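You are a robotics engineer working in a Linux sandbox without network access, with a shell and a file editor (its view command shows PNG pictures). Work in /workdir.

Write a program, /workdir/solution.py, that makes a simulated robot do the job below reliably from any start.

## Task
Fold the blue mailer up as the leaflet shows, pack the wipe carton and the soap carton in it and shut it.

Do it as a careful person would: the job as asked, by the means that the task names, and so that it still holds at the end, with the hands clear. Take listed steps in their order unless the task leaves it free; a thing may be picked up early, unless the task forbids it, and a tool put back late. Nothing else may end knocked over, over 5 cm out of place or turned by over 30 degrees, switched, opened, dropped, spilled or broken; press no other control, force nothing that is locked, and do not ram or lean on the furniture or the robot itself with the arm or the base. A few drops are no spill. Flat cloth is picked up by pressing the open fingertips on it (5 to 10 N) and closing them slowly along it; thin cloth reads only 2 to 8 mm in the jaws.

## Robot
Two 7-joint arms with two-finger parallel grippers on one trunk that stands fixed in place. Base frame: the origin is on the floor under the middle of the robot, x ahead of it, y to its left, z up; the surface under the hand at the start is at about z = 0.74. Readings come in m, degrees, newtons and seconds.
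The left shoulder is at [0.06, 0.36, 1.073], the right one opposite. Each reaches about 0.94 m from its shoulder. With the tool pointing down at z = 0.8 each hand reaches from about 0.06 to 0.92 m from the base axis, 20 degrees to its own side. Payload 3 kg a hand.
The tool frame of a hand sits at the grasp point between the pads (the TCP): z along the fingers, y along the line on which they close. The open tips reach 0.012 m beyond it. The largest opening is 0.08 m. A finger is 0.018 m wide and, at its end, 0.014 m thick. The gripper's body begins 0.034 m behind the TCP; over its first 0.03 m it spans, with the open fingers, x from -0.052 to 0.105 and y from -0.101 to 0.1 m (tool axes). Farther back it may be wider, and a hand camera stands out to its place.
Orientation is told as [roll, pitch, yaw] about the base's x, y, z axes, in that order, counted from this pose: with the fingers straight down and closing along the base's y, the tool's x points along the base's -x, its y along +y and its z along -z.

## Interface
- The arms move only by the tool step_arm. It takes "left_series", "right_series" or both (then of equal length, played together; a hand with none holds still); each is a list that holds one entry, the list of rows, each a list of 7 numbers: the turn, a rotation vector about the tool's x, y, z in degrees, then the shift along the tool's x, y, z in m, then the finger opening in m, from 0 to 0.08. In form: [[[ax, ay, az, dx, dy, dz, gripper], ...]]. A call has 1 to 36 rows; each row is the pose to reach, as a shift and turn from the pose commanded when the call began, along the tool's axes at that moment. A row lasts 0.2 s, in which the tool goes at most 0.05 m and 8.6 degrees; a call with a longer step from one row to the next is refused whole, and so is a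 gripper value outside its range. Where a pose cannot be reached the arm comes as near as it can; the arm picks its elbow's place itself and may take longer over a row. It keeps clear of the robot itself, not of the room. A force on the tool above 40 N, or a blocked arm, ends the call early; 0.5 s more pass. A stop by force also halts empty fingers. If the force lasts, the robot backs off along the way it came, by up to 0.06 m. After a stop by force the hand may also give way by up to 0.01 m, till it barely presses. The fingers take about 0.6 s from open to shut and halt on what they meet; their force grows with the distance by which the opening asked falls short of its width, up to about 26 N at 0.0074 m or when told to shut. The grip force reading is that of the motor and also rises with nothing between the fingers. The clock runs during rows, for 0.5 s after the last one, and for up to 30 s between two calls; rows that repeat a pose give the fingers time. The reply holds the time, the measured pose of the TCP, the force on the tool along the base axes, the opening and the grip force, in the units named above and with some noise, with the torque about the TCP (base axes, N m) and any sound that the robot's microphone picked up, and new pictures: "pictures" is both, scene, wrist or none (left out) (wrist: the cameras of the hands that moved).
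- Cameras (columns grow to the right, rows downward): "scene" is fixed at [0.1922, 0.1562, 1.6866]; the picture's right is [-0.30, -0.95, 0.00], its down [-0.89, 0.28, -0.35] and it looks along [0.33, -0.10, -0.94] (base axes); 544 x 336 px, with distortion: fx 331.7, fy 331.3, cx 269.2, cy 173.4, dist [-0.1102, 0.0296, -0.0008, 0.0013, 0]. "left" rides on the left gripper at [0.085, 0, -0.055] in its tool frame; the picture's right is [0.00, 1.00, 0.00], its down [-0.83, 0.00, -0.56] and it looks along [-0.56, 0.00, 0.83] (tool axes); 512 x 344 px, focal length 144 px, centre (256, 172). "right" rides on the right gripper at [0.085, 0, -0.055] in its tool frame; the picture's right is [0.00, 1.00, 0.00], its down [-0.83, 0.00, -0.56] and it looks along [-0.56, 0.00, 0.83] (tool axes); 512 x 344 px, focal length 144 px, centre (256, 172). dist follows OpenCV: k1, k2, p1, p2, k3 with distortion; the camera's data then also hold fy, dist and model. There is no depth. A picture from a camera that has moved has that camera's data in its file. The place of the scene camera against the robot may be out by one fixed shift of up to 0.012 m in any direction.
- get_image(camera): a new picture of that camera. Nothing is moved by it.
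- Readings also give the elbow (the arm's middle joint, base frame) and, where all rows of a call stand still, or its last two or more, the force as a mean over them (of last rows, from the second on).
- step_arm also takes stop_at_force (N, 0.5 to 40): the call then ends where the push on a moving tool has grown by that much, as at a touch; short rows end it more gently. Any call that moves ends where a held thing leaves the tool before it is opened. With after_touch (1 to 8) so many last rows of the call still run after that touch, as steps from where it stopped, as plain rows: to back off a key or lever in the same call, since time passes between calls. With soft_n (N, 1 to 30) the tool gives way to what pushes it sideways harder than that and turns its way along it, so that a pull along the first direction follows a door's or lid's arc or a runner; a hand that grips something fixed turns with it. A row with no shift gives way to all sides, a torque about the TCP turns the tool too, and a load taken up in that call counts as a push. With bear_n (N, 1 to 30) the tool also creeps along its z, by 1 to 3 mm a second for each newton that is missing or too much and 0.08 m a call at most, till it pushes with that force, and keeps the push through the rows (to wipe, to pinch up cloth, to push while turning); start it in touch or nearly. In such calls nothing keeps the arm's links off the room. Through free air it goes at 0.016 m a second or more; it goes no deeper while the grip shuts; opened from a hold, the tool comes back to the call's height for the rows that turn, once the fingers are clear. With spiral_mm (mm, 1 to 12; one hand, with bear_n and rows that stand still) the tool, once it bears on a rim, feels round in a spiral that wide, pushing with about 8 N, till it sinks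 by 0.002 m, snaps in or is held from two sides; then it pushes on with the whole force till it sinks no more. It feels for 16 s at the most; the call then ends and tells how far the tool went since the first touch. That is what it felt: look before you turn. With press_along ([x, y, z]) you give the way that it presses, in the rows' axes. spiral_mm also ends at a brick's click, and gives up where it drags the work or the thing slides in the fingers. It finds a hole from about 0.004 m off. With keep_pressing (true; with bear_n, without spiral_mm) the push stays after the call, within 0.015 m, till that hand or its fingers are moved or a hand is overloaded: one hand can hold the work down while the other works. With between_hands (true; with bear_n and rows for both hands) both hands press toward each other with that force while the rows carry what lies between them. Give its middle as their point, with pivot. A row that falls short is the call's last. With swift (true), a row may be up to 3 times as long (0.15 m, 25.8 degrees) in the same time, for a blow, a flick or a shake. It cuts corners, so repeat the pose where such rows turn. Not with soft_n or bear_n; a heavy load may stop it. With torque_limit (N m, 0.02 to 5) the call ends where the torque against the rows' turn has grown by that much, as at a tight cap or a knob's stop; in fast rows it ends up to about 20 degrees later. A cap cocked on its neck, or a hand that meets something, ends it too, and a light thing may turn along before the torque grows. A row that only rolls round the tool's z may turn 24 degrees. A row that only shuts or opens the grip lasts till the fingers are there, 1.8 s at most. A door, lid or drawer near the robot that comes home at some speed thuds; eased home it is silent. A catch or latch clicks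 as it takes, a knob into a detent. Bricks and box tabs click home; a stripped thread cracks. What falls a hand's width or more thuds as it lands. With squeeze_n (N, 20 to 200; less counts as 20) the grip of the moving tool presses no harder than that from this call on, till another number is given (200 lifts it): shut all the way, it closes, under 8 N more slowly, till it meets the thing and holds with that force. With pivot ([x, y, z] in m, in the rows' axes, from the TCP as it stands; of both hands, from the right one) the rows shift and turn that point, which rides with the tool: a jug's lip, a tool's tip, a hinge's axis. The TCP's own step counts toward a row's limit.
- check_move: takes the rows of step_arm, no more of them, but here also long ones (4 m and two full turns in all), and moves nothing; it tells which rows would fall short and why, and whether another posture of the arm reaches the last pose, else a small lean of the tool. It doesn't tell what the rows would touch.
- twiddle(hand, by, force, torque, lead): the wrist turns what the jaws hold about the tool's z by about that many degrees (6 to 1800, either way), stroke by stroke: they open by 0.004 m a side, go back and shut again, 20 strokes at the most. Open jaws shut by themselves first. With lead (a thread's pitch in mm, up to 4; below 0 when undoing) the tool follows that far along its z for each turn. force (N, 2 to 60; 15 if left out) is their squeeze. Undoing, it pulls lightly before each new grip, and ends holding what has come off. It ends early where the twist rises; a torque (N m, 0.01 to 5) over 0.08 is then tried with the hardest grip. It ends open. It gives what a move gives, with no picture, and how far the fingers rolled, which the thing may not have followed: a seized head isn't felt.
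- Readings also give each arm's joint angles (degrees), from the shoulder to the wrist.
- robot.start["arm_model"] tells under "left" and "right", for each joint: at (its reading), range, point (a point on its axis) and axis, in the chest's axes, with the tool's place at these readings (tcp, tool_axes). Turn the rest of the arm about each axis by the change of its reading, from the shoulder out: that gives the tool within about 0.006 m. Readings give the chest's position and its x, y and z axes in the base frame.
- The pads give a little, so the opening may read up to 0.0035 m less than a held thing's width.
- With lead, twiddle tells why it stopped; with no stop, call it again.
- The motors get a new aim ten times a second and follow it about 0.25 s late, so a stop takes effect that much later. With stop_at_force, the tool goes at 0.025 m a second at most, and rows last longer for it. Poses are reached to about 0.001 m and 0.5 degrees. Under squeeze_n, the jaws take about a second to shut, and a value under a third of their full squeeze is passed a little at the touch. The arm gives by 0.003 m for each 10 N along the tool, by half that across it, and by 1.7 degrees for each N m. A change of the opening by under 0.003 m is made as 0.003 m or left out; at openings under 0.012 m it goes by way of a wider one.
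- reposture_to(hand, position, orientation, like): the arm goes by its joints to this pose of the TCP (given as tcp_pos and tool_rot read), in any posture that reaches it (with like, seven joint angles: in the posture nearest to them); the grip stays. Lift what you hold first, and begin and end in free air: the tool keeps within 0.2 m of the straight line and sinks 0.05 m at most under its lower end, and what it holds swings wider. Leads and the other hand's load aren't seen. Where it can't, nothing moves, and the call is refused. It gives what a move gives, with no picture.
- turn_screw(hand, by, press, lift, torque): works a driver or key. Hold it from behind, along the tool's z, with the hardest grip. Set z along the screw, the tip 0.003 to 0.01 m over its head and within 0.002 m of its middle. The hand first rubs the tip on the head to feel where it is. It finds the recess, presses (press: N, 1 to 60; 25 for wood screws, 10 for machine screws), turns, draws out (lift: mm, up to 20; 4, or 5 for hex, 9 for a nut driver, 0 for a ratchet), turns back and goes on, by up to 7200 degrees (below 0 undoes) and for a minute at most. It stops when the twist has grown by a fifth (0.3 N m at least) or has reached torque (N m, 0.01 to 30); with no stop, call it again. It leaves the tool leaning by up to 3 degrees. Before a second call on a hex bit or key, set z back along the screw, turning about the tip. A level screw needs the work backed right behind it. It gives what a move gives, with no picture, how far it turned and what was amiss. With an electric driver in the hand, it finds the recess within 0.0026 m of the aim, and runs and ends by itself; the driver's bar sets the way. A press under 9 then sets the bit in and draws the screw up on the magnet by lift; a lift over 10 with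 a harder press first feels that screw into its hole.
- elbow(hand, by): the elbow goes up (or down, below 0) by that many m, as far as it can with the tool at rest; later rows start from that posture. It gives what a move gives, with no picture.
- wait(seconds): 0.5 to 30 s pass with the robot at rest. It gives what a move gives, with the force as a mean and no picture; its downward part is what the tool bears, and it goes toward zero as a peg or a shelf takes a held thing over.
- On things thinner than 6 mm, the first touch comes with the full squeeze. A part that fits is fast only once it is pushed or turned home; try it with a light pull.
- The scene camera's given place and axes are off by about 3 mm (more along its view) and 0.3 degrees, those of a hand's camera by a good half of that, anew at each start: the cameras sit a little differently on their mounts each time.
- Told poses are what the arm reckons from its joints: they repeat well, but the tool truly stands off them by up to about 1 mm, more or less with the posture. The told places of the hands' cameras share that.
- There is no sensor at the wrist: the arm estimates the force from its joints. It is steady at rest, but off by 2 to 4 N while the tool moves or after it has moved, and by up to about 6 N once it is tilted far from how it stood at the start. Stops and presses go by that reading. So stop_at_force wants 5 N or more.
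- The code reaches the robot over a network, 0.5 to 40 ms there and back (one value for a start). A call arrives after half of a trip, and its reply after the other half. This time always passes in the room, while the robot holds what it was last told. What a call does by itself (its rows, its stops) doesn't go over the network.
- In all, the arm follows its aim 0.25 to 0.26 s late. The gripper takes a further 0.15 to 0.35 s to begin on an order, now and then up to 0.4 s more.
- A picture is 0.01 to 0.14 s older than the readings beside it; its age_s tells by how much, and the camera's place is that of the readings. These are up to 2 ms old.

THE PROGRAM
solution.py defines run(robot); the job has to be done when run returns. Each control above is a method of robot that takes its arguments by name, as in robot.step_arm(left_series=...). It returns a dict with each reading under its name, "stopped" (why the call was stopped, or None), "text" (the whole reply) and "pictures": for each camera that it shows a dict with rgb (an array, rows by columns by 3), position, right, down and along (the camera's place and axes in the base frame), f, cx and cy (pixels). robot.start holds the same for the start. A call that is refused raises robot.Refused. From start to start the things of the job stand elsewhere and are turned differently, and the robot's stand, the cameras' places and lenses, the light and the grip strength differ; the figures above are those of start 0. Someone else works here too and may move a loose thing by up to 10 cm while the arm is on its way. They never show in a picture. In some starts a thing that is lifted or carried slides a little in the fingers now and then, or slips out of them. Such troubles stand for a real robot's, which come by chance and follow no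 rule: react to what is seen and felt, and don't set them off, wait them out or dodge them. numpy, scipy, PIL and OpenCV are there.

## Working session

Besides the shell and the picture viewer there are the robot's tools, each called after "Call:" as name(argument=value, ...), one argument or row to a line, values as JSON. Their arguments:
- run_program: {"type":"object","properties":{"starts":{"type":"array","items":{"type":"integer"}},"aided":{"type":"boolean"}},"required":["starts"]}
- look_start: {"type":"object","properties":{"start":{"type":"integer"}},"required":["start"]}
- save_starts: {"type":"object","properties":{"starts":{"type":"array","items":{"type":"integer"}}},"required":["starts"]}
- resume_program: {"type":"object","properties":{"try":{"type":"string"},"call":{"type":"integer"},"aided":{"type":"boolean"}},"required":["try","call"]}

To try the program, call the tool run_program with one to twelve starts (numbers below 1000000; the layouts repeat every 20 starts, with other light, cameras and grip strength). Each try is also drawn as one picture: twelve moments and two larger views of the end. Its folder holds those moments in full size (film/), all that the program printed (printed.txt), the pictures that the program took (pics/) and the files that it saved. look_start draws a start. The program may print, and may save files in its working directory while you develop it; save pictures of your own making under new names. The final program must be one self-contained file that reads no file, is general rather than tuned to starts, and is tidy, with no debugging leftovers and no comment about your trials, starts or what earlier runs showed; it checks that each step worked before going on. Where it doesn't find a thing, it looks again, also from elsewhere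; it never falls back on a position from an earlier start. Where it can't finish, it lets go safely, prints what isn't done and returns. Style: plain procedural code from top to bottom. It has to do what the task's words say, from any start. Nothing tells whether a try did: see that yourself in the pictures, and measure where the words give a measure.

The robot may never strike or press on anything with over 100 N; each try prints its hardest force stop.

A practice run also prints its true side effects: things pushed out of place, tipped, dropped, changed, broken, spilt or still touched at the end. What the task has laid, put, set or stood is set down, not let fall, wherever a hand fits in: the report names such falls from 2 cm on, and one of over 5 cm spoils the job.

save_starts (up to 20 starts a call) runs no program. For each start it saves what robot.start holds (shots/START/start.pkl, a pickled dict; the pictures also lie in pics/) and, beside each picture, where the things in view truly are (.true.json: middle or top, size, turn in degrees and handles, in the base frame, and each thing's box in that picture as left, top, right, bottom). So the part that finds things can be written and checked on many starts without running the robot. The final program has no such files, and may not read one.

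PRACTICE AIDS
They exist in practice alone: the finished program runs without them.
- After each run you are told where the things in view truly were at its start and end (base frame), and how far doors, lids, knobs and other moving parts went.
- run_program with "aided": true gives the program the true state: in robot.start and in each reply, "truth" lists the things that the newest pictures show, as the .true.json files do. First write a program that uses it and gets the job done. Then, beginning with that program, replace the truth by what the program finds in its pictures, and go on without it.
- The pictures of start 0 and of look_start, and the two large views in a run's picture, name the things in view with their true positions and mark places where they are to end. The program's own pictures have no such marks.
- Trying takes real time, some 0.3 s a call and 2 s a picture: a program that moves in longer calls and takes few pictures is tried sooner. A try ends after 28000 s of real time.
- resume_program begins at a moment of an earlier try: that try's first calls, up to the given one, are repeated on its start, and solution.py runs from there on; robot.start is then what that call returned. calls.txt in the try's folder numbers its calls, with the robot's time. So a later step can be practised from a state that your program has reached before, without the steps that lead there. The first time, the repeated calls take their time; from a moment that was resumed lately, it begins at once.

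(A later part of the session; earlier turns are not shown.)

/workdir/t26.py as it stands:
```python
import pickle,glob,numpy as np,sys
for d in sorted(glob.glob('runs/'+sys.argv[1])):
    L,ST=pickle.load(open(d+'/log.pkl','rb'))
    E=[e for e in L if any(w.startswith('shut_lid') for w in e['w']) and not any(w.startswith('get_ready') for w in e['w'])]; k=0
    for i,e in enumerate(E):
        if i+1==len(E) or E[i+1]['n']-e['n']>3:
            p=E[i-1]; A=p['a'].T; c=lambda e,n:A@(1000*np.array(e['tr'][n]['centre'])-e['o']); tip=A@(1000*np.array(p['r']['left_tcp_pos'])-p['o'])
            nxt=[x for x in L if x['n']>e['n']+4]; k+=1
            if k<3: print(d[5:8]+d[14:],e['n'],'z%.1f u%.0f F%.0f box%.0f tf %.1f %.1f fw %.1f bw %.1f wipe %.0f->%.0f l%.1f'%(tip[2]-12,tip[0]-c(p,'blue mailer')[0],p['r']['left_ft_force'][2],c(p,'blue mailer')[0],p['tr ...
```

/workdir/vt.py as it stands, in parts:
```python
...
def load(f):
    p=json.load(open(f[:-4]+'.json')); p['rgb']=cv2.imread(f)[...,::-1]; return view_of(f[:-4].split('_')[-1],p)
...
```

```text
truly, at the start (base frame, m): blue mailer middle [0.424, -0.037, 0.741], turned -87.0 degrees; wipe carton middle [0.615, 0.174, 0.749], turned -20.0 degrees; blue mailer inside top [0.428, -0.036, 0.743], turned -87.0 degrees; soap carton middle [0.552, -0.275, 0.749], turned 7.0 degrees; yellow t-shirt middle [0.521, 0.4, 0.772], its own corners (two of the hem, then the upper outer ends) [[0.442, 0.395, 0.741], [0.514, 0.404, 0.741], [0.57, 0.301, 0.741], [0.466, 0.476, 0.741]], the middle of its top edge [0.605, 0.377, 0.745], 20% lying open; blue mailer left lid wing middle [0.609, 0.088, 0.741], turned to 0.0 degrees (shut 90.0, open 0.0); blue mailer left back ear middle [0.512, 0.097, 0.741], turned to 0.0 degrees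 (shut 90.0, open 0.0); blue mailer left inner wall middle [0.414, 0.167, 0.741], turned to 0.0 degrees (shut 90.0, open 0.0); blue mailer left wall top middle [0.416, 0.133, 0.741], turned to 0.0 degrees (shut 90.0, open 0.0); blue mailer right inner wall middle [0.435, -0.241, 0.741], turned to 0.0 degrees (shut 90.0, open 0.0); blue mailer right back ear middle [0.525, -0.16, 0.741], turned to 0.0 degrees (shut 90.0, open 0.0); blue mailer right wall top middle [0.433, -0.206, 0.741], turned to 0.0 degrees (shut 90.0, open 0.0); blue mailer right outer wall middle [0.431, -0.171, 0.741], turned to 0.0 degrees (shut 90.0, open 0.0); blue mailer left outer wall middle [0.417, 0.098, 0.741], turned to 0.0 degrees (shut 90.0, open 0.0); blue mailer right lid wing middle [0.621, -0.142, 0.741], turned to 0.0 degrees (shut 90.0, open 0.0); blue mailer right front ear middle [0.337, -0.17, 0.741], turned to -0.0 degrees (shut 90.0, open 0.0)
truly, at the end (base frame, m): blue mailer right wall top middle [0.428, -0.086, 0.805], turned to 88.2 degrees (shut 90.0, open 0.0); blue mailer left wall top middle [0.436, 0.115, 0.805], turned to 89.5 degrees (shut 90.0, open 0.0); blue mailer right outer wall middle [0.428, -0.089, 0.773], turned to 89.6 degrees (shut 90.0, open 0.0); blue mailer left outer wall middle [0.436, 0.118, 0.773], turned to 89.6 degrees (shut 90.0, open 0.0); blue mailer right inner wall middle [0.428, -0.082, 0.774], turned to 91.2 degrees (shut 90.0, open 0.0); yellow t-shirt middle [0.521, 0.4, 0.772], its own corners (two of the hem, then the upper outer ends) [[0.442, 0.395, 0.741], [0.514, 0.404, 0.741], [0.57, 0.301, 0.741], [0.466, 0.476, 0.741]], the middle of its top edge [0.605, 0.377, 0.745], 20% lying open; blue mailer left lid wing middle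 [0.435, 0.106, 0.78], turned to 90.2 degrees (shut 90.0, open 0.0); blue mailer left inner wall middle [0.436, 0.111, 0.774], turned to 89.9 degrees (shut 90.0, open 0.0); blue mailer lid middle [0.432, 0.015, 0.803], turned to 90.0 degrees (shut 90.0, open 0.0); blue mailer tuck flap middle [0.371, 0.017, 0.774], turned to 90.2 degrees (shut 90.0, open 0.0); blue mailer back wall middle [0.495, 0.012, 0.773], turned to 91.0 degrees (shut 90.0, open 0.0); blue mailer front wall middle [0.368, 0.017, 0.773], turned to 89.4 degrees (shut 90.0, open 0.0); folded yellow t-shirt middle [0.548, 0.661, 0.771], turned -89.0 degrees; folded yellow t-shirt middle [0.558, 0.665, 0.75], turned -91.0 degrees
truly, parts that move: blue mailer left lid wing turns from 90 (shut) to 0 (open) degrees: 0 at the start, 0 to 155.3 on the way, 90.2 at the end; blue mailer left back ear turns from 90 (shut) to 0 (open) degrees: 0 at the start, -3.2 to 142.8 on the way, 89.6 at the end; blue mailer left inner wall turns from 90 (shut) to 0 (open) degrees: 0 at the start, 0 to 106.9 on the way, 89.9 at the end; blue mailer left wall top turns from 90 (shut) to 0 (open) degrees: 0 at the start, -0.2 to 98.1 on the way, 89.5 at the end; blue mailer right inner wall turns from 90 (shut) to 0 (open) degrees: 0 at the start, 0 to 106.6 on the way, 91.2 at the end; blue mailer right back ear turns from 90 (shut) to 0 (open) degrees: 0 at the start, -1.2 to 143.3 on the way, 89.6 at the end; blue mailer right wall top turns from 90 (shut) to 0 (open) degrees: 0 at the start, -0.4 to 95.8 on the way, 88.2 at the end; blue mailer right outer wall turns from 90 (shut) to 0 (open) degrees: 0 at the start, 0 to 90.5 on the way, 89.6 at the end
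slid 2.0 slid 2.0 The mailer is folded, packed and shut.
lid 90.0 90.0

start 311: the program ran to its end; ended at 773 s after 343 calls; force stops 0; side effects: none; picture: runs/074_start311/film.png
truly, at the start (base frame, m): blue mailer middle [0.474, 0.007, 0.741], turned -96.0 degrees; wipe carton middle [0.649, 0.214, 0.749], turned -17.0 degrees; blue mailer inside top [0.478, 0.007, 0.743], turned -96.0 degrees; soap carton middle [0.648, -0.253, 0.749], turned 167.0 degrees; blue mailer left inner wall middle [0.494, 0.211, 0.741], turned to 0.0 degrees (shut 90.0, open 0.0); blue mailer right inner wall middle [0.455, -0.196, 0.741], turned to 0.0 degrees (shut 90.0, open 0.0); blue mailer left wall top middle [0.491, 0.177, 0.741], turned to 0.0 degrees (shut 90.0, open 0.0); blue mailer right back ear middle [0.556, -0.13, 0.741], turned to 0.0 degrees (shut 90.0, open 0.0); yellow t-shirt middle [0.571, 0.399, 0.772], its own corners (two of the hem, then the upper outer ends) [[0.492, 0.395, 0.741], [0.564, 0.403, 0.741], [0.62, 0.301, 0.741], [0.516, 0.476, 0.741]], the middle of its top edge [0.655, 0.377, 0.745], 20% lying open; blue mailer left outer wall middle [0.487, 0.142, 0.741], turned to 0.0 degrees (shut 90.0, open 0.0); blue mailer right wall top middle [0.458, -0.162, 0.741], turned to 0.0 degrees (shut 90.0, open 0.0); blue mailer right lid wing middle [0.653, -0.126, 0.741], turned to 0.0 degrees (shut 90.0, open 0.0); blue mailer left back ear middle [0.581, 0.126, 0.741], turned to 0.0 degrees (shut 90.0, open 0.0); blue mailer right outer wall middle [0.461, -0.127, 0.741], turned to 0.0 degrees (shut 90.0, open 0.0); blue mailer left front ear middle [0.393, 0.145, 0.741], turned to -0.0 degrees (shut 90.0, open 0.0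); blue mailer left lid wing middle [0.675, 0.104, 0.741], turned to 0.0 degrees (shut 90.0, open 0.0)
truly, at the end (base frame, m): blue mailer left wall top middle [0.426, 0.101, 0.805], turned to 89.1 degrees (shut 90.0, open 0.0); blue mailer right wall top middle [0.426, -0.099, 0.805], turned to 87.1 degrees (shut 90.0, open 0.0); blue mailer left outer wall middle [0.426, 0.104, 0.773], turned to 89.6 degrees (shut 90.0, open 0.0); blue mailer right outer wall middle [0.426, -0.103, 0.773], turned to 89.6 degrees (shut 90.0, open 0.0); blue mailer right inner wall middle [0.426, -0.096, 0.774], turned to 92.2 degrees (shut 90.0, open 0.0); blue mailer left inner wall middle [0.426, 0.097, 0.774], turned to 90.2 degrees (shut 90.0, open 0.0); yellow t-shirt middle [0.571, 0.399, 0.772], its own corners (two of the hem, then the upper outer ends) [[0.492, 0.395, 0.741], [0.564, 0.403, 0.741], [0.62, 0.301, 0.741], [0.516, 0.476, 0.741]], the middle of its top edge [0.655, 0.377, 0.745], 20% lying open; blue mailer lid middle [0.426, 0.001, 0.803], turned to 90.3 degrees (shut 90.0, open 0.0); blue mailer back wall middle [0.489, 0.001, 0.773], turned to 91.1 degrees (shut 90.0, open 0.0); blue mailer front wall middle [0.361, 0.001, 0.773], turned to 89.3 degrees (shut 90.0, open 0.0)
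truly, parts that move: blue mailer left inner wall turns from 90 (shut) to 0 (open) degrees: 0 at the start, 0 to 109.2 on the way, 90.2 at the end; blue mailer right inner wall turns from 90 (shut) to 0 (open) degrees: 0 at the start, 0 to 111 on the way, 92.2 at the end; blue mailer left wall top turns from 90 (shut) to 0 (open) degrees: 0 at the start, -0.3 to 98.1 on the way, 89.1 at the end; blue mailer right back ear turns from 90 (shut) to 0 (open) degrees: 0 at the start, -1.2 to 142.6 on the way, 89.6 at the end; blue mailer left outer wall turns from 90 (shut) to 0 (open) degrees: 0 at the start, 0 to 90 on the way, 89.6 at the end; blue mailer right wall top turns from 90 (shut) to 0 (open) degrees: 0 at the start, -0.4 to 94.5 on the way, 87.1 at the end; blue mailer right lid wing turns from 90 (shut) to 0 (open) degrees: 0 at the start, 0 to 154.8 on the way, 90.1 at the end; blue mailer left back ear turns from 90 (shut) to 0 (open) degrees: 0 at the start, -3.1 to 143.1 on the way, 89.6 at the end
slid 1.5 slid 3.5 The mailer is folded, packed and shut.
lid 90.3 90.3
```

View /workdir/runs/074_start309/film.png

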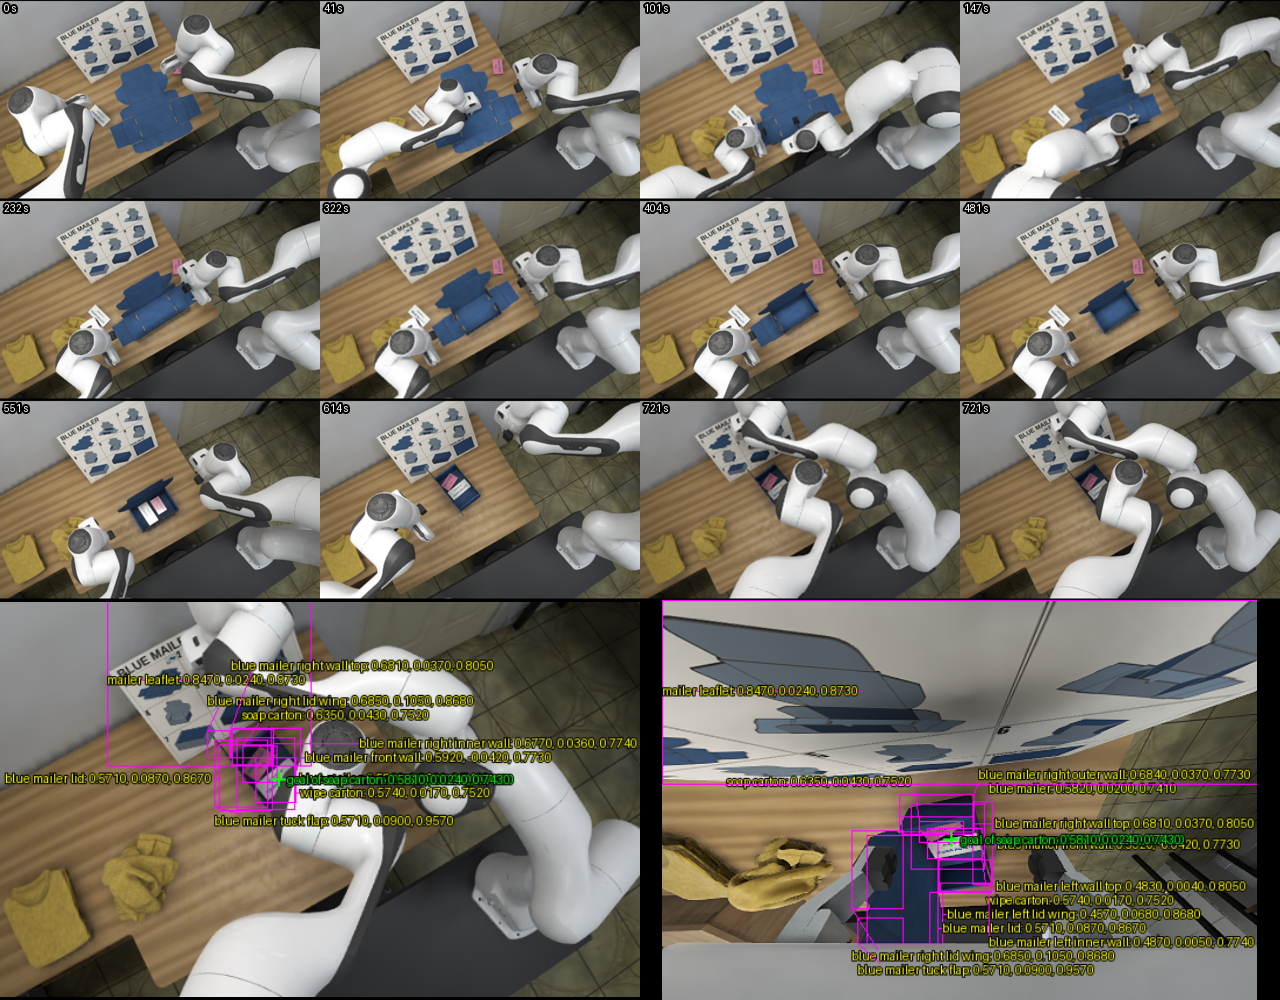

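```bash
cd /workdir; head -30 runs/074_start309/printed.txt; cat runs/074_start309/notes.txt | tail -30; cat lg.py; python3 t26.py '074*'
```

```text
slid -1.0 slid 1.0  !289 stopped in row 11 (right hand): F at 48 N 
 !290 stopped in row 6 (right hand): F at 45 N 
 !291 left hand out of reach, approached as far as the arm can: row 15 (row 15: the arm would meet the other arm; short by 0.0 m and 10.
Trying to bend the tuck flap: row 1 steps farther than a row can; nothing moved
 !294 left hand out of reach, approached as far as the arm can: row 2 (row 2: the arm would meet the other arm; short by 0.023 m and 0.0
 !295 right hand out of reach, approached as far as the arm can: row 1 (row 1: the arm would meet the other arm; short by 0.025 m and 0.
 !304 right hand out of reach, approached as far as the arm can: row 9 (row 9: the arm is stretched; short by 0.005 m and 1.0 degrees)
 !310 left hand out of reach, approached as far as the arm can: row 4 (row 4: the arm would meet the other arm; short by 0.007 m and 0.0
Trying to bend the tuck flap: the left arm does not get there
 !312 left hand out of reach, approached as far as the arm can: row 1 (row 1: the arm would meet the other arm; short by 0.02 m and 0.0 
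 !313 right hand out of reach, approached as far as the arm can: row 1 (row 1: the arm would meet the other arm; short by 0.025 m and 0.
 !314 right hand out of reach, approached as far as the arm can: row 1 (row 1: the arm is stretched; short by 0.039 m and 4.0 degrees)
 !318 right hand out of reach, approached as far as the arm can: row 1 (row 1: the arm is stretched; short by 0.038 m and 8.0 degrees)
 !321 left hand out of reach, approached as far as the arm can: row 4 (row 4: the arm would meet the other arm; short by 0.039 m and 0.0
Trying to bend the tuck flap: the left arm does not get there
 !323 left hand out of reach, approached as far as the arm can: row 1 (row 1: the arm would meet the other arm; short by 0.023 m and 0.0
 !324 right hand out of reach, approached as far as the arm can: row 1 (row 1: the arm would meet the other arm; short by 0.017 m and 0.
 !325 left hand out of reach, approached as far as the arm can: row 1 (row 1: the arm would meet the other arm; short by 0.01 m and 1.0 
 !329 right hand out of reach, approached as far as the arm can: row 1 (row 1: the arm is stretched; short by 0.038 m and 8.0 degrees)
 !332 left hand out of reach, approached as far as the arm can: row 2 (row 2: the arm would meet the other arm; short by 0.008 m and 1.0
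Trying to bend the tuck flap: the left arm does not get there
 !334 left hand out of reach, approached as far as the arm can: row 2 (row 2: the arm would meet the other arm; short by 0.026 m and 0.0
 !335 right hand out of reach, approached as far as the arm can: row 1 (row 1: the arm would meet the other arm; short by 0.02 m and 0.0
 !336 right hand out of reach, approached as far as the arm can: row 1 (row 1: the arm is stretched; short by 0.035 m and 4.0 degrees)
 !340 right hand out of reach, approached as far as the arm can: row 1 (row 1: the arm is stretched; short by 0.026 m and 5.0 degrees)
 !343 left hand out of reach, approached as far as the arm can: row 2 (row 2: the arm would meet the other arm; short by 0.03 m and 0.0 
Trying to bend the tuck flap: the left arm does not get there
 !345 left hand out of reach, approached as far as the arm can: row 1 (row 1: the arm would meet the other arm; short by 0.024 m and 0.0
 !346 right hand out of reach, approached as far as the arm can: row 1 (row 1: the arm would meet the other arm; short by 0.009 m and 0.
 !347 right hand out of reach, approached as far as the arm can: row 1 (row 1: the arm is stretched; short by 0.032 m and 4.0 degrees)
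   4 [388  20  -7] e [-1.6 -0.3 -0.6] q0.94 c2
0 raise front wall @4 t11
   34 [390  20  -7] e [0.1 0.2 0.4] fw 29/28 q0.94 c2
1 crease front wall @34 t71
   50 [392  20  -6] e [ 0.9  0.2 -0.1] fw 85/83 lfe -4/-4 rfe -4/-4 q0.93 c2
2 raise back wall @50 t106
   79 [391  21  -7] e [0.5 0.5 0.5] bw 43/43 l 0/1 tf 2/-0 q0.93 c2
3 crease back wall @79 t162
   91 [425  -1   3] e [-0.1 -0.1  0.2] q0.95 c2
   110 [425  -1   3] e [ 0.9 -0.3  0.2] bw 77/76 q0.93 c2
4 fold left ears @110 t222
   131 [426  -1   3] e [ 0.6  0.9 -0.2] lfe 83/83 lbe 88/82 q0.94 c2
5 fold right ears @131 t273
   152 [426  -1   3] e [0.2 0.5 0.2] rfe 88/83 rbe 88/82 q0.94 c2
6 roll right wall @152 t322
   189 [431   8   4] e [0.6 0.1 0.7] row 89/90 rwt 90/89 riw 90/90 fw 90/88 bw 92/90 q0.95 c2
7 roll left wall @189 t404
   224 [431   4   4] e [1.  1.5 0.2] low 89/90 lwt 90/89 liw 90/91 q0.90 c2
8 pack wipe carton @224 t481
   249 [440   5   3] e [0.6 1.  0.4] q0.89 c1
9 pack soap carton @249 t520
   274 [439   5   3] e [-0.5  1.1  0.1] q0.85 c2
10 bend tuck flap @274 t551
   306 [582  21  99] e [-0.3  0.7  0.1] tf -1/-0 q0.88 c2
   320 [582  20  99] e [-0.5  0.4  0.2] tf -5/-0 q0.93 c2
   331 [581  21  99] e [-0.9  0.6  0.1] tf -2/-0 q0.90 c2
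   342 [581  21  99] e [-1.   0.6  0. ] tf -2/-0 q0.82 c2
   353 [581  21  99] e [-0.9  0.6  0.1] tf -2/-0 q0.79 c2"""lg.py RUN first last keys : per-call log"""
import pickle,sys,glob,numpy as np
from scipy.spatial.transform import Rotation as Rot
d=sorted(glob.glob('runs/%s*'%sys.argv[1]))[-1]; L=pickle.load(open(d+'/log.pkl','rb'))[0]; f=lambda v,p=0:','.join('%.*f'%(p,x) for x in v)
for e in L:
    if not int(sys.argv[2])<=e['n']<=int(sys.argv[3]): continue
    r=e['r']; A=e['a'].T; o=[e['n'],[w for w in e['w'] if not w.startswith('move')][0][-13:]]
    for h in('left','right'):
        if h+'_series' in e['k']:
            row=e['k'][h+'_series'][0][-1]; c=e['c'][h]; aim=c[0]+c[1]@row[3:6]*1000; p=1000*np.array(r[h+'_tcp_pos']); R=Rot.from_euler('xyz',r[h+'_tool_rot'],degrees=True).as_matrix()
            o+=[h[0].upper()+f(A@(p-12*R[:,2]-e['o'])),'e'+f(A@(p-aim),1),'F'+f(A@r[h+'_ft_force']),'w%.1f'%(1000*r[h+'_width'])]
    for k in sys.argv[4:]:
        n={'box':'blue mailer','wipe':'wipe carton','soap':'soap carton'}.get(k)
        if n and n in e['tr']: t=e['tr'][n]; o.append('%s %s %.0f t%s'%(k,f(A@(1000*np.array(t['centre'])-e['o'])),t['yaw']+90*(k=='box')-np.degrees(np.arctan2(A[0,1],A[0,0])),t.get('tilt')))
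        elif not n: o.append('%s=%s'%(k,e['tr'].get(k)))
    print(*o,r.get('heard') or '')
074300 374 z63.9 u-35 F9 box-20 tf 90.2 90.2 fw 89.2 bw 91.2 wipe 3->5 l90.9
074301 396 z63.3 u-35 F6 box-20 tf 90.2 90.2 fw 89.2 bw 91.2 wipe 4->4 l90.9
074302 408 z63.6 u-35 F11 box-19 tf 90.8 90.8 fw 89.2 bw 91.2 wipe 4->4 l90.9
074303 391 z63.8 u-39 F7 box-16 tf 90.5 90.5 fw 89.2 bw 91.2 wipe 3->3 l90.9
074304 396 z63.4 u-36 F6 box-18 tf 89.7 89.7 fw 89.2 bw 91.2 wipe 3->4 l90.9
074305 389 z63.6 u-34 F8 box-20 tf 90.4 90.4 fw 89.2 bw 91.2 wipe 3->3 l90.9
074306 370 z63.5 u-37 F9 box-18 tf 88.0 88.0 fw 89.2 bw 91.2 wipe 4->4 l90.9
074307 343 z63.9 u-34 F5 box-20 tf 90.3 90.3 fw 89.3 bw 91.2 wipe 4->4 l90.9
074308 356 z63.5 u-35 F6 box-19 tf 90.7 90.7 fw 89.3 bw 91.1 wipe 3->4 l90.9
074310 375 z63.7 u-34 F7 box-21 tf 90.2 90.2 fw 89.4 bw 91.0 wipe 4->4 l90.0
074311 337 z64.1 u-34 F7 box-20 tf 89.7 89.7 fw 89.3 bw 91.1 wipe 3->3 l90.3
```

```bash
cd /workdir && python3 lg.py 074_start309 274 296 fw bw l tf box | cut -c1-260; python3 - <<'E'
import pickle,numpy as np
L,ST=pickle.load(open('runs/074_start309/log.pkl','rb'))
for e in L:
    if 284<=e['n']<=291: print(e['n'],e['r']['t'],e['r']['left_joint angles'],e['r']['right_joint angles'],e['r']['left_ft_force'],e['r']['right_ft_force'],e['r']['right_moment'],e['r']['stopped'], len(list(e['k'].values())[0][0]))
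E
ls runs/074_start309/pics | tail -40 | tr '\n' ' '; ls runs/074_start309/film
```

```text
275 get_ready:284 L-20,250,310 e-0.4,0.2,-0.3 F1,0,-1 w79.6 fw=89.9 bw=89.3 l=0.5 tf=1.3 box 0,-1,1 -0 t0 
276 get_ready:285 fw=89.9 bw=89.3 l=0.5 tf=1.3 box 0,-1,1 -0 t0 
277 get_ready:287 L-20,249,160 e-0.3,-0.5,0.2 F-2,-1,0 w79.6 fw=89.9 bw=89.3 l=0.5 tf=1.3 box 0,-1,1 -0 t0 
278 get_ready:284 R-20,-250,310 e-0.5,-0.1,0.4 F-1,1,0 w79.6 fw=89.9 bw=89.3 l=0.5 tf=1.3 box 0,-1,1 -0 t0 
279 get_ready:285 fw=89.9 bw=89.3 l=0.5 tf=1.3 box 0,-1,1 -0 t0 
280 get_ready:287 R-20,-250,160 e-0.3,-0.1,0.3 F1,-0,0 w79.6 fw=89.9 bw=89.3 l=0.5 tf=1.3 box 0,-1,1 -0 t0 
281 end_tuck:1007 L39,183,272 e0.3,-0.7,-0.2 F-1,1,2 w59.5 fw=89.9 bw=89.3 l=0.5 tf=1.3 box 0,-1,1 -0 t0 
282 end_tuck:1007 L68,118,253 e-0.6,-0.4,-0.1 F-1,-1,-2 w59.5 fw=89.9 bw=89.3 l=0.5 tf=1.3 box 0,-1,1 -0 t0 
285 _on_front:989 R-65,-36,75 e0.1,-0.6,0.3 F-1,1,-1 w79.6 fw=89.9 bw=89.3 l=0.5 tf=1.3 box 0,-1,1 -0 t0 
286 _on_front:990 R-65,-35,65 e1.3,1.5,7.9 F1,-4,22 w79.6 fw=89.6 bw=89.3 l=0.5 tf=1.3 box 0,-1,2 -0 t0 
287 end_tuck:1010 L69,64,227 e0.5,0.1,-0.4 F-1,-0,-3 w59.5 fw=89.6 bw=89.3 l=0.5 tf=1.3 box 0,-1,2 -0 t0 
288 end_tuck:1011 L68,64,227 e0.3,-0.2,-0.0 F-1,1,-3 w2.6 fw=89.6 bw=89.3 l=-0.8 tf=0.3 box 0,-1,2 -0 t0 
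289 end_tuck:1012 L79,83,232 e4.6,12.8,4.4 F-5,11,2 w21.5 fw=90.2 bw=88.9 l=-5.8 tf=-8.0 box 4,3,5 19 t2 
290 end_tuck:1012 L85,92,231 e9.4,19.3,3.4 F-0,-1,-3 w2.7 R-63,-50,68 e3.8,-13.9,11.0 F1,-1,-1 w80.0 fw=91.1 bw=88.4 l=-1.2 tf=4.7 box 121,10,3 76 t1 
291 end_tuck:1012 L77,80,228 e1.4,4.0,0.4 F-2,1,0 w2.6 R-68,-35,57 e-1.4,1.9,0.2 F-1,0,-1 w80.0 fw=91.0 bw=89.0 l=-1.5 tf=7.3 box 145,1,8 97 t5 
293 get_clear:210 L77,81,227 e0.0,0.3,-0.3 F-1,2,-2 w22.6 R-69,-34,57 e-0.8,1.0,0.0 F-0,-0,-1 w80.0 fw=90.9 bw=89.1 l=-1.2 tf=-0.3 box 144,7,1 96 t0 
294 get_clear:213 L53,77,239 e62.2,-174.5,-48.1 F0,1,-2 w22.6 fw=90.9 bw=89.1 l=-1.2 tf=-0.3 box 144,7,1 96 t0 
295 get_clear:213 R-69,-34,57 e-51.9,216.2,-223.7 F-0,0,-1 w80.0 fw=90.9 bw=89.1 l=-1.2 tf=-0.3 box 144,7,1 96 t0 
296 park:205 L-21,249,321 e-0.7,-0.8,1.1 F-0,0,-0 w80.0 R-19,-250,320 e1.4,0.1,0.1 F1,-1,0 w80.0 fw=90.9 bw=89.1 l=-1.2 tf=-0.3 box 144,7,1 96 t0 
285 586.4 [122.2, -59.6, -106.4, 116.7, -163.1, -33.0, -99.7] [-94.6, -15.6, 142.5, 152.1, -15.8, 5.2, 62.3] [-0.4, -1.0, -2.6] [-0.7, 0.6, -1.4] [-0.04, -0.25, -0.02] None 15
286 589.5 [122.2, -59.6, -106.4, 116.7, -163.1, -33.0, -99.7] [-95.2, -18.0, 143.7, 151.8, -14.4, 3.5, 62.0] [-0.5, -1.0, -2.6] [1.0, -4.1, 22.2] [-0.38, -0.55, -0.14] None 13
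287 590.7 [131.8, -59.2, -113.3, 115.4, -152.1, -28.3, -110.2] [-95.1, -18.0, 143.7, 151.8, -14.4, 3.4, 62.0] [-1.3, -0.2, -3.0] [0.6, -1.4, 21.6] [-0.39, -0.41, -0.15] None 3
288 591.8 [132.2, -59.2, -113.5, 115.0, -152.4, -28.9, -110.1] [-95.1, -18.0, 143.7, 151.8, -14.4, 3.4, 62.0] [-1.1, 0.6, -3.0] [0.6, -2.0, 21.6] [-0.39, -0.38, -0.14] None 1
289 594.3 [110.7, -76.7, -92.3, 154.7, -156.4, 59.3, -89.4] [-99.4, -16.2, 145.7, 154.2, -14.1, 0.2, 60.1] [-6.0, 10.7, 2.5] [2.1, -7.0, 8.3] [0.52, -0.08, -0.16] stopped in row 11 (right hand): the force on the tool passed its limit at 48 N (the readings are from after the stop); the commanded pose is now the measured one 36
290 596.0 [116.2, -76.5, -90.6, 156.6, -153.9, 78.6, -83.5] [-96.9, -16.6, 143.2, 154.6, -14.1, -0.7, 61.5] [-0.1, -0.6, -3.2] [1.2, -1.3, -0.9] [0.2, -0.12, 0.05] stopped in row 6 (right hand): the force on the tool passed its limit at 45 N (the readings are from after the stop); the commanded pose is now the measured one 36
291 599.5 [134.0, -73.6, -87.7, 151.0, -138.8, 106.0, -67.1] [-95.9, -19.2, 145.0, 151.7, -13.5, 2.7, 61.5] [-1.9, 1.0, 0.3] [-0.7, 0.1, -0.8] [0.16, -0.12, 0.1] None 36
350_right.json 350_right.png 351_scene.json 351_scene.png 353_left.json 353_left.png 354_right.json 354_right.png 360_left.json 360_left.png 361_right.json 361_right.png 362_scene.json 362_scene.png 364_left.json 364_left.png 365_right.json 365_right.png 371_left.json 371_left.png 372_right.json 372_right.png 373_scene.json 373_scene.png 375_left.json 375_left.png 376_right.json 376_right.png 382_left.json 382_left.png 383_right.json 383_right.png 384_scene.json 384_scene.png 386_left.json 386_left.png 387_right.json 387_right.png 390_scene.json 390_scene.png 00_0s.png
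01_41s.png
02_101s.png
03_147s.png
04_232s.png
05_322s.png
06_404s.png
07_481s.png
08_551s.png
09_614s.png
10_721s.png
11_721s.png
```

```bash
cd /workdir && cat > t27.py <<'E'
import pickle,numpy as np,glob,sys
f=lambda v:','.join('%4.0f'%x for x in v)
for d in sorted(glob.glob('runs/'+sys.argv[1])):
    try: L,ST=pickle.load(open(d+'/log.pkl','rb'))
    except Exception: continue
    if 10 not in ST: continue
    E=[e for e in L if any(w.startswith('bend_tuck') for w in e['w']) and not any(w.startswith(('centre','slide')) for w in e['w'])]
    if not E: continue
    i=[k for k,e in enumerate(E) if any(w.startswith('bear_on_front') for w in e['w'])]
    if not i: continue
    j=[k for k,e in enumerate(E) if not any(w.startswith('get_ready') for w in e['w'])][0]
    prev=[e for e in L if e['n']<E[j]['n']][-1]
    rep=''.join(e['k']['hand'][0] for e in E[:j] if e['name']=='reposture_to')
    e=E[i[0]]
    print(d[5:8],d[14:],f([*e['o'][:2],np.degrees(np.arctan2(e['a'][1,0],e['a'][0,0]))]),'%2s'%rep,'|',f(prev['r']['left_joint angles']),'|',f(e['r']['left_joint angles']),'|',f(E[min(i[0]+4,len(E)-1)]['r']['left_joint angles']))
E
python3 t27.py '07[014]*'; python3 t27.py '06[0-9]*'; python3 - <<'E'
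import pickle,numpy as np
L,ST=pickle.load(open('/workdir/runs/074_start309/log.pkl','rb'))
for e in L:
    if 270<=e['n']<=283: print(e['n'],e['r']['t'],e['r']['left_joint angles'],e['r']['right_joint angles'],np.round(e['k'].get('like',0)))
E
```

```text
070 262  445,  10,   0 lr |    9, -12,   7, 160,   3,  33, -76 |    6,   1,   3, 140,  80,  66,  44 |   10,   9,   8, 154, 131,  75, -72
070 272  445,   1,   0  r |   40, -12, -24, 159,  -9,  33, -67 |   35,   1, -25, 139,  81,  65,  45 |   43,  10, -22, 154, 135,  78, -70
070 280  444,  -1,  -0  r |   36, -12, -21, 159,  -8,  32, -68 |   32,   2, -22, 139,  80,  66,  45 |   39,  10, -19, 154, 134,  78, -70
070 281  458,   5,  -0  r |  -20, -12,  37, 157,  13,  33, -84 |  -22,   4,  32, 136,  78,  64,  46 |  -19,  13,  36, 151, 128,  70, -75
070 284  445,   1,   0  l |   10, -12,   7, 159,   3,  32, -75 |    6,   2,   4, 139,  80,  65,  45 |   11,   9,   8, 154, 132,  75, -73
070 285  445,   0,   0    |   30, -12, -15, 159,  -6,  32, -69 |   28,   2, -18, 139,  81,  65,  45 |   32,  10, -12, 154, 134,  77, -71
070 288  445,  -1,  -0  r |  -22, -15,  42, 159,  18,  34, -86 |  -27,   2,  37, 139,  79,  64,  45 |  -24,  13,  43, 152, 129,  69, -77
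070 289  446,   1,   1 lr |   10, -12,   8, 160,   2,  32, -74 |    7,   1,   3, 139,  81,  65,  45 |   12,   9,   8, 154, 133,  75, -73
070 293  444,  -0,  -0    |   20, -12,  -4, 159,  -1,  33, -72 |   16,   2,  -6, 139,  80,  66,  45 |   20,   9,  -0, 154, 133,  75, -72
070 295  452,  30,  -1  r |   23, -11, -12, 159,  -4,  32, -76 |   20,   3, -14, 137,  77,  69,  44 |   22,   9,  -8, 154, 127,  78, -70
070 297  456,  -5,  -0    |  -20, -12,  39, 157,  14,  33, -83 |  -22,   4,  33, 137,  79,  63,  46 |  -19,  14,  37, 150, 129,  69, -76
070 298  445,   0,  -0  r |   52, -14, -38, 159, -16,  33, -62 |   52,   2, -43, 138,  81,  67,  45 |   60,  12, -39, 154, 136,  80, -68
071 283  446,  -0,  -0    |   18, -11,  -1, 159,  -0,  32, -73 |   14,   2,  -4, 138,  80,  65,  45 |   18,   9,   2, 153, 132,  75, -72
071 285  445,   0,   1  l |   10, -12,   8, 159,   3,  32, -74 |    6,   1,   4, 139,  80,  65,  45 |   11,   9,   8, 154, 133,  75, -73
071 286  446,   1,   0  r |   32, -12, -16, 159,  -6,  32, -69 |   30,   2, -20, 139,  81,  65,  45 |   38,  10, -18, 154, 134,  78, -70
071 289  445,   1,   0 lr |   10, -12,   7, 159,   3,  32, -75 |    7,   1,   3, 139,  81,  65,  45 |   12,   9,   8, 154, 132,  75, -73
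071 290  445,  -0,  -0  r |  -16, -14,  36, 159,  15,  33, -84 |  -22,   2,  32, 139,  79,  64,  45 |  -19,  12,  38, 153, 130,  70, -76
071 299  459,   0,  -0  r |  -18, -11,  36, 156,  12,  33, -83 |  -21,   5,  31, 136,  78,  64,  46 |  -18,  14,  36, 150, 128,  70, -75
074 300  445,   1,  -0  r |   32, -12, -16, 159,  -6,  32, -68 |   27,   2, -17, 139,  80,  66,  45 |   30,   9, -11, 154, 134,  77, -71
074 301  446,   0,   0    |    7, -12,  10, 159,   4,  32, -76 |    2,   2,   8, 139,  80,  65,  45 |    7,  10,  12, 153, 132,  74, -73
074 302  445,   0,   0  r |   27, -12, -11, 159,  -4,  32, -70 |   25,   2, -15, 139,  81,  65,  45 |   28,   9,  -9, 154, 133,  76, -71
074 303  445,   0,   0    |   18, -12,  -1, 159,  -0,  32, -73 |   12,   2,  -2, 139,  80,  65,  45 |   17,   9,   3, 154, 133,  75, -72
074 304  445,   1,   0    |   16, -12,   1, 159,   0,  32, -74 |   12,   2,  -2, 139,  80,  65,  45 |   17,   9,   3, 154, 133,  75, -72
074 305  445,   1,   0    |   25, -12,  -9, 159,  -3,  32, -71 |   21,   2, -11, 139,  81,  65,  45 |   24,   9,  -5, 154, 133,  76, -71
074 306  444,  -1,  -0  r |   31, -12, -16, 159,  -6,  33, -69 |   30,   2, -20, 139,  80,  66,  45 |   38,  10, -17, 154, 134,  77, -70
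074 307  453, -14,   0    |   24, -10,  -6, 157,  -2,  33, -70 |   20,   3,  -8, 137,  82,  64,  45 |   24,  10,  -2, 151, 135,  75, -71
074 308  457, -21,  -1  r |  -23, -10,  43, 155,  13,  34, -82 |  -26,   6,  39, 135,  78,  61,  46 |  -23,  17,  44, 149, 130,  66, -77
074 309  439,   5,   3 lr |  127,  51,-102, 157,  62,  59,-114 |  122, -60,-106, 117,-163, -33,-100 |  111, -77, -92, 155,-156,  59, -89
074 310  452,  14,  -2    |  -24, -12,  40, 156,  14,  34, -88 |  -27,   5,  35, 135,  75,  66,  46 |  -24,  14,  39, 151, 123,  70, -74
074 311  445,  -1,  -1  r |  -18, -13,  37, 158,  14,  33, -84 |  -21,   3,  31, 138,  79,  64,  45 |  -19,  12,  37, 152, 129,  70, -75
060 220  446,  -1,   0  r |   24, -12,  -7, 159,  -3,  32, -71 |   21,   2, -11, 139,  81,  65,  45 |   25,  10,  -5, 153, 133,  76, -71
060 222  434,  11,  -0  r |   23, -14,  -8, 161,  -4,  32, -72 |   19,   0, -10, 141,  79,  66,  44 |   22,   8,  -4, 156, 131,  77, -72
060 223  445,  -0,  -0    |   18, -12,  -1, 159,  -1,  32, -72 |   14,   2,  -4, 139,  80,  65,  45 |   19,   9,   1, 154, 133,  75, -72
060 225  453,  19,  -1    |   22, -10,  -9, 158,  -3,  33, -76 |   17,   3, -10, 137,  77,  68,  45 |   20,  10,  -4, 153, 128,  77, -70
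060 230  455,  15,  -2    |  -21, -11,  37, 156,  13,  33, -88 |  -24,   5,  32, 136,  75,  66,  46 |  -22,  14,  37, 151, 124,  70, -74
060 231  449,  -0,   0    |  -18, -13,  37, 158,  15,  33, -84 |  -23,   3,  33, 138,  79,  64,  46 |  -20,  13,  38, 152, 130,  70, -76
063 232  447,   1,   1  r |   33, -12, -17, 159,  -7,  32, -68 |   32,   1, -22, 139,  81,  65,  45 |   39,  10, -19, 154, 134,  78, -70
063 233  445,   0,  -0    |  -23, -15,  44, 159,  19,  34, -87 |  -28,   2,  39, 138,  79,  64,  45 |  -25,  13,  43, 153, 130,  69, -77
063 234  454,  24,  -1    |  -19, -12,  34, 158,  13,  33, -87 |  -22,   4,  29, 137,  76,  66,  45 |  -21,  12,  36, 152, 125,  71, -74
063 236  453,   4,   0  r |   30, -11, -15, 158,  -5,  32, -71 |   26,   3, -16, 137,  80,  66,  45 |   33,  10, -14, 153, 133,  77, -70
063 237  455,   3,  -0  r |  -18, -12,  36, 157,  13,  33, -84 |  -23,   4,  33, 137,  78,  64,  46 |  -20,  13,  38, 151, 128,  69, -75
063 239  457,   3,  -2  r |  -20, -11,  37, 156,  12,  33, -85 |  -22,   5,  32, 135,  76,  64,  46 |  -20,  14,  37, 150, 126,  69, -74
064 239  455,   4,  -1  r |  -18, -12,  36, 157,  12,  33, -84 |  -23,   4,  33, 137,  78,  64,  46 |  -20,  13,  38, 151, 128,  69, -75
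064 241  452,  -0,   0  r |  -19, -13,  38, 158,  14,  34, -83 |  -22,   3,  32, 138,  79,  64,  46 |  -19,  13,  37, 152, 130,  70, -76
064 244  452,  -8,   0 lr |   10, -10,   8, 158,   3,  33, -74 |    7,   3,   4, 138,  81,  64,  45 |   12,  10,   9, 152, 133,  74, -72
064 248  460,   1,  -0 lr |    9,  -9,   7, 156,   2,  33, -76 |    6,   4,   4, 136,  79,  65,  45 |   11,  11,   8, 151, 131,  74, -72
064 249  445,  -1,  -0  r |   14, -12,   3, 159,   1,  33, -74 |   10,   2,  -0, 139,  80,  65,  45 |   15,  10,   5, 153, 132,  75, -72
064 255  436,   1,   1    |  -17, -16,  38, 160,  18,  34, -86 |  -24,   0,  34, 141,  81,  65,  44 |  -20,  11,  39, 155, 132,  71, -77
065 241  450,  -6,  -0  r |  -19, -13,  39, 157,  15,  33, -83 |  -22,   4,  33, 137,  79,  64,  46 |  -19,  13,  38, 151, 130,  69, -76
065 260  445,   0,  -0  r |   24, -12,  -8, 159,  -3,  32, -71 |   22,   2, -12, 139,  80,  65,  45 |   26,   9,  -6, 154, 133,  76, -72
065 263  446,  -0,  -0  r |   17, -12,  -0, 159,   0,  32, -74 |   11,   2,  -1, 138,  80,  65,  45 |   16,  10,   4, 153, 132,  75, -72
065 265  446,   1,   1    |   22, -12,  -5, 159,  -2,  32, -72 |   17,   1,  -8, 139,  80,  65,  45 |   22,   9,  -2, 154, 133,  75, -72
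065 266  445,  -0,   0  r |   27, -12, -11, 159,  -4,  32, -70 |   22,   2, -12, 139,  80,  65,  45 |   26,   9,  -6, 154, 133,  76, -71
065 267  457, -13,   0    |   23,  -9,  -5, 156,  -1,  33, -71 |   19,   4,  -7, 136,  81,  64,  46 |   23,  11,  -2, 151, 134,  75, -71
065 270  456,  14,  -1  l |    8, -10,   6, 157,   2,  33, -78 |    4,   4,   3, 136,  77,  67,  46 |    9,  10,   8, 152, 128,  75, -72
065 271  447,   2,  -0  r |  -15, -13,  34, 158,  13,  33, -84 |  -22,   2,  32, 138,  79,  64,  45 |  -18,  12,  37, 152, 130,  70, -76
065 274  457,   1,  -0    |  -18, -11,  35, 157,  12,  33, -83 |  -22,   4,  32, 136,  78,  64,  46 |  -20,  14,  37, 150, 128,  69, -75
065 276  457,   8,   0  r |   33, -11, -19, 157,  -6,  33, -70 |   28,   3, -20, 137,  80,  66,  45 |   37,  10, -18, 152, 132,  78, -69
270 548.4 [17.0, -15.6, 0.9, 163.3, 0.1, 32.5, -67.9] [-40.7, -2.2, 75.6, 151.3, 1.4, 26.8, 30.5] 0
271 551.3 [16.9, -15.0, 0.4, 162.6, -0.1, 32.5, -69.3] [-19.7, -12.3, 39.1, 157.0, 14.3, 33.5, -86.9] 0
275 555.6 [15.8, -33.1, 1.4, 152.1, 0.7, 61.0, -70.0] [-19.8, -12.3, 39.1, 157.0, 14.2, 33.4, -86.8] 0
276 561.7 [132.6, 59.7, -125.8, 148.1, 45.2, 80.8, -108.8] [-19.8, -12.3, 39.1, 157.0, 14.2, 33.4, -86.8] [ 133.   60. -126.  148.   45.   81. -108.]
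277 563.0 [127.2, 50.8, -102.2, 157.2, 62.4, 59.1, -113.5] [-19.8, -12.3, 39.1, 157.0, 14.2, 33.4, -86.7] 0
278 564.5 [127.3, 50.8, -102.2, 157.2, 62.4, 59.0, -113.5] [-17.7, -32.5, 32.4, 147.0, 18.9, 62.5, -92.0] 0
279 568.0 [127.3, 50.8, -102.2, 157.3, 62.4, 59.0, -113.6] [-108.3, 42.5, 131.1, 145.7, -33.4, 68.9, -48.5] [-108.   43.  131.  146.  -33.   69.  -48.]
280 569.3 [127.3, 50.9, -102.2, 157.3, 62.4, 58.9, -113.6] [-98.3, 24.8, 109.9, 155.4, -37.9, 40.1, -49.1] 0
281 577.1 [90.6, 25.1, -60.2, 112.7, -12.9, 96.2, -63.1] [-98.4, 24.9, 109.9, 155.5, -38.0, 39.9, -49.1] 0
282 582.3 [122.3, -59.6, -106.5, 116.6, -163.1, -33.1, -99.8] [-98.5, 24.9, 109.9, 155.5, -38.1, 39.9, -49.0] 0
```

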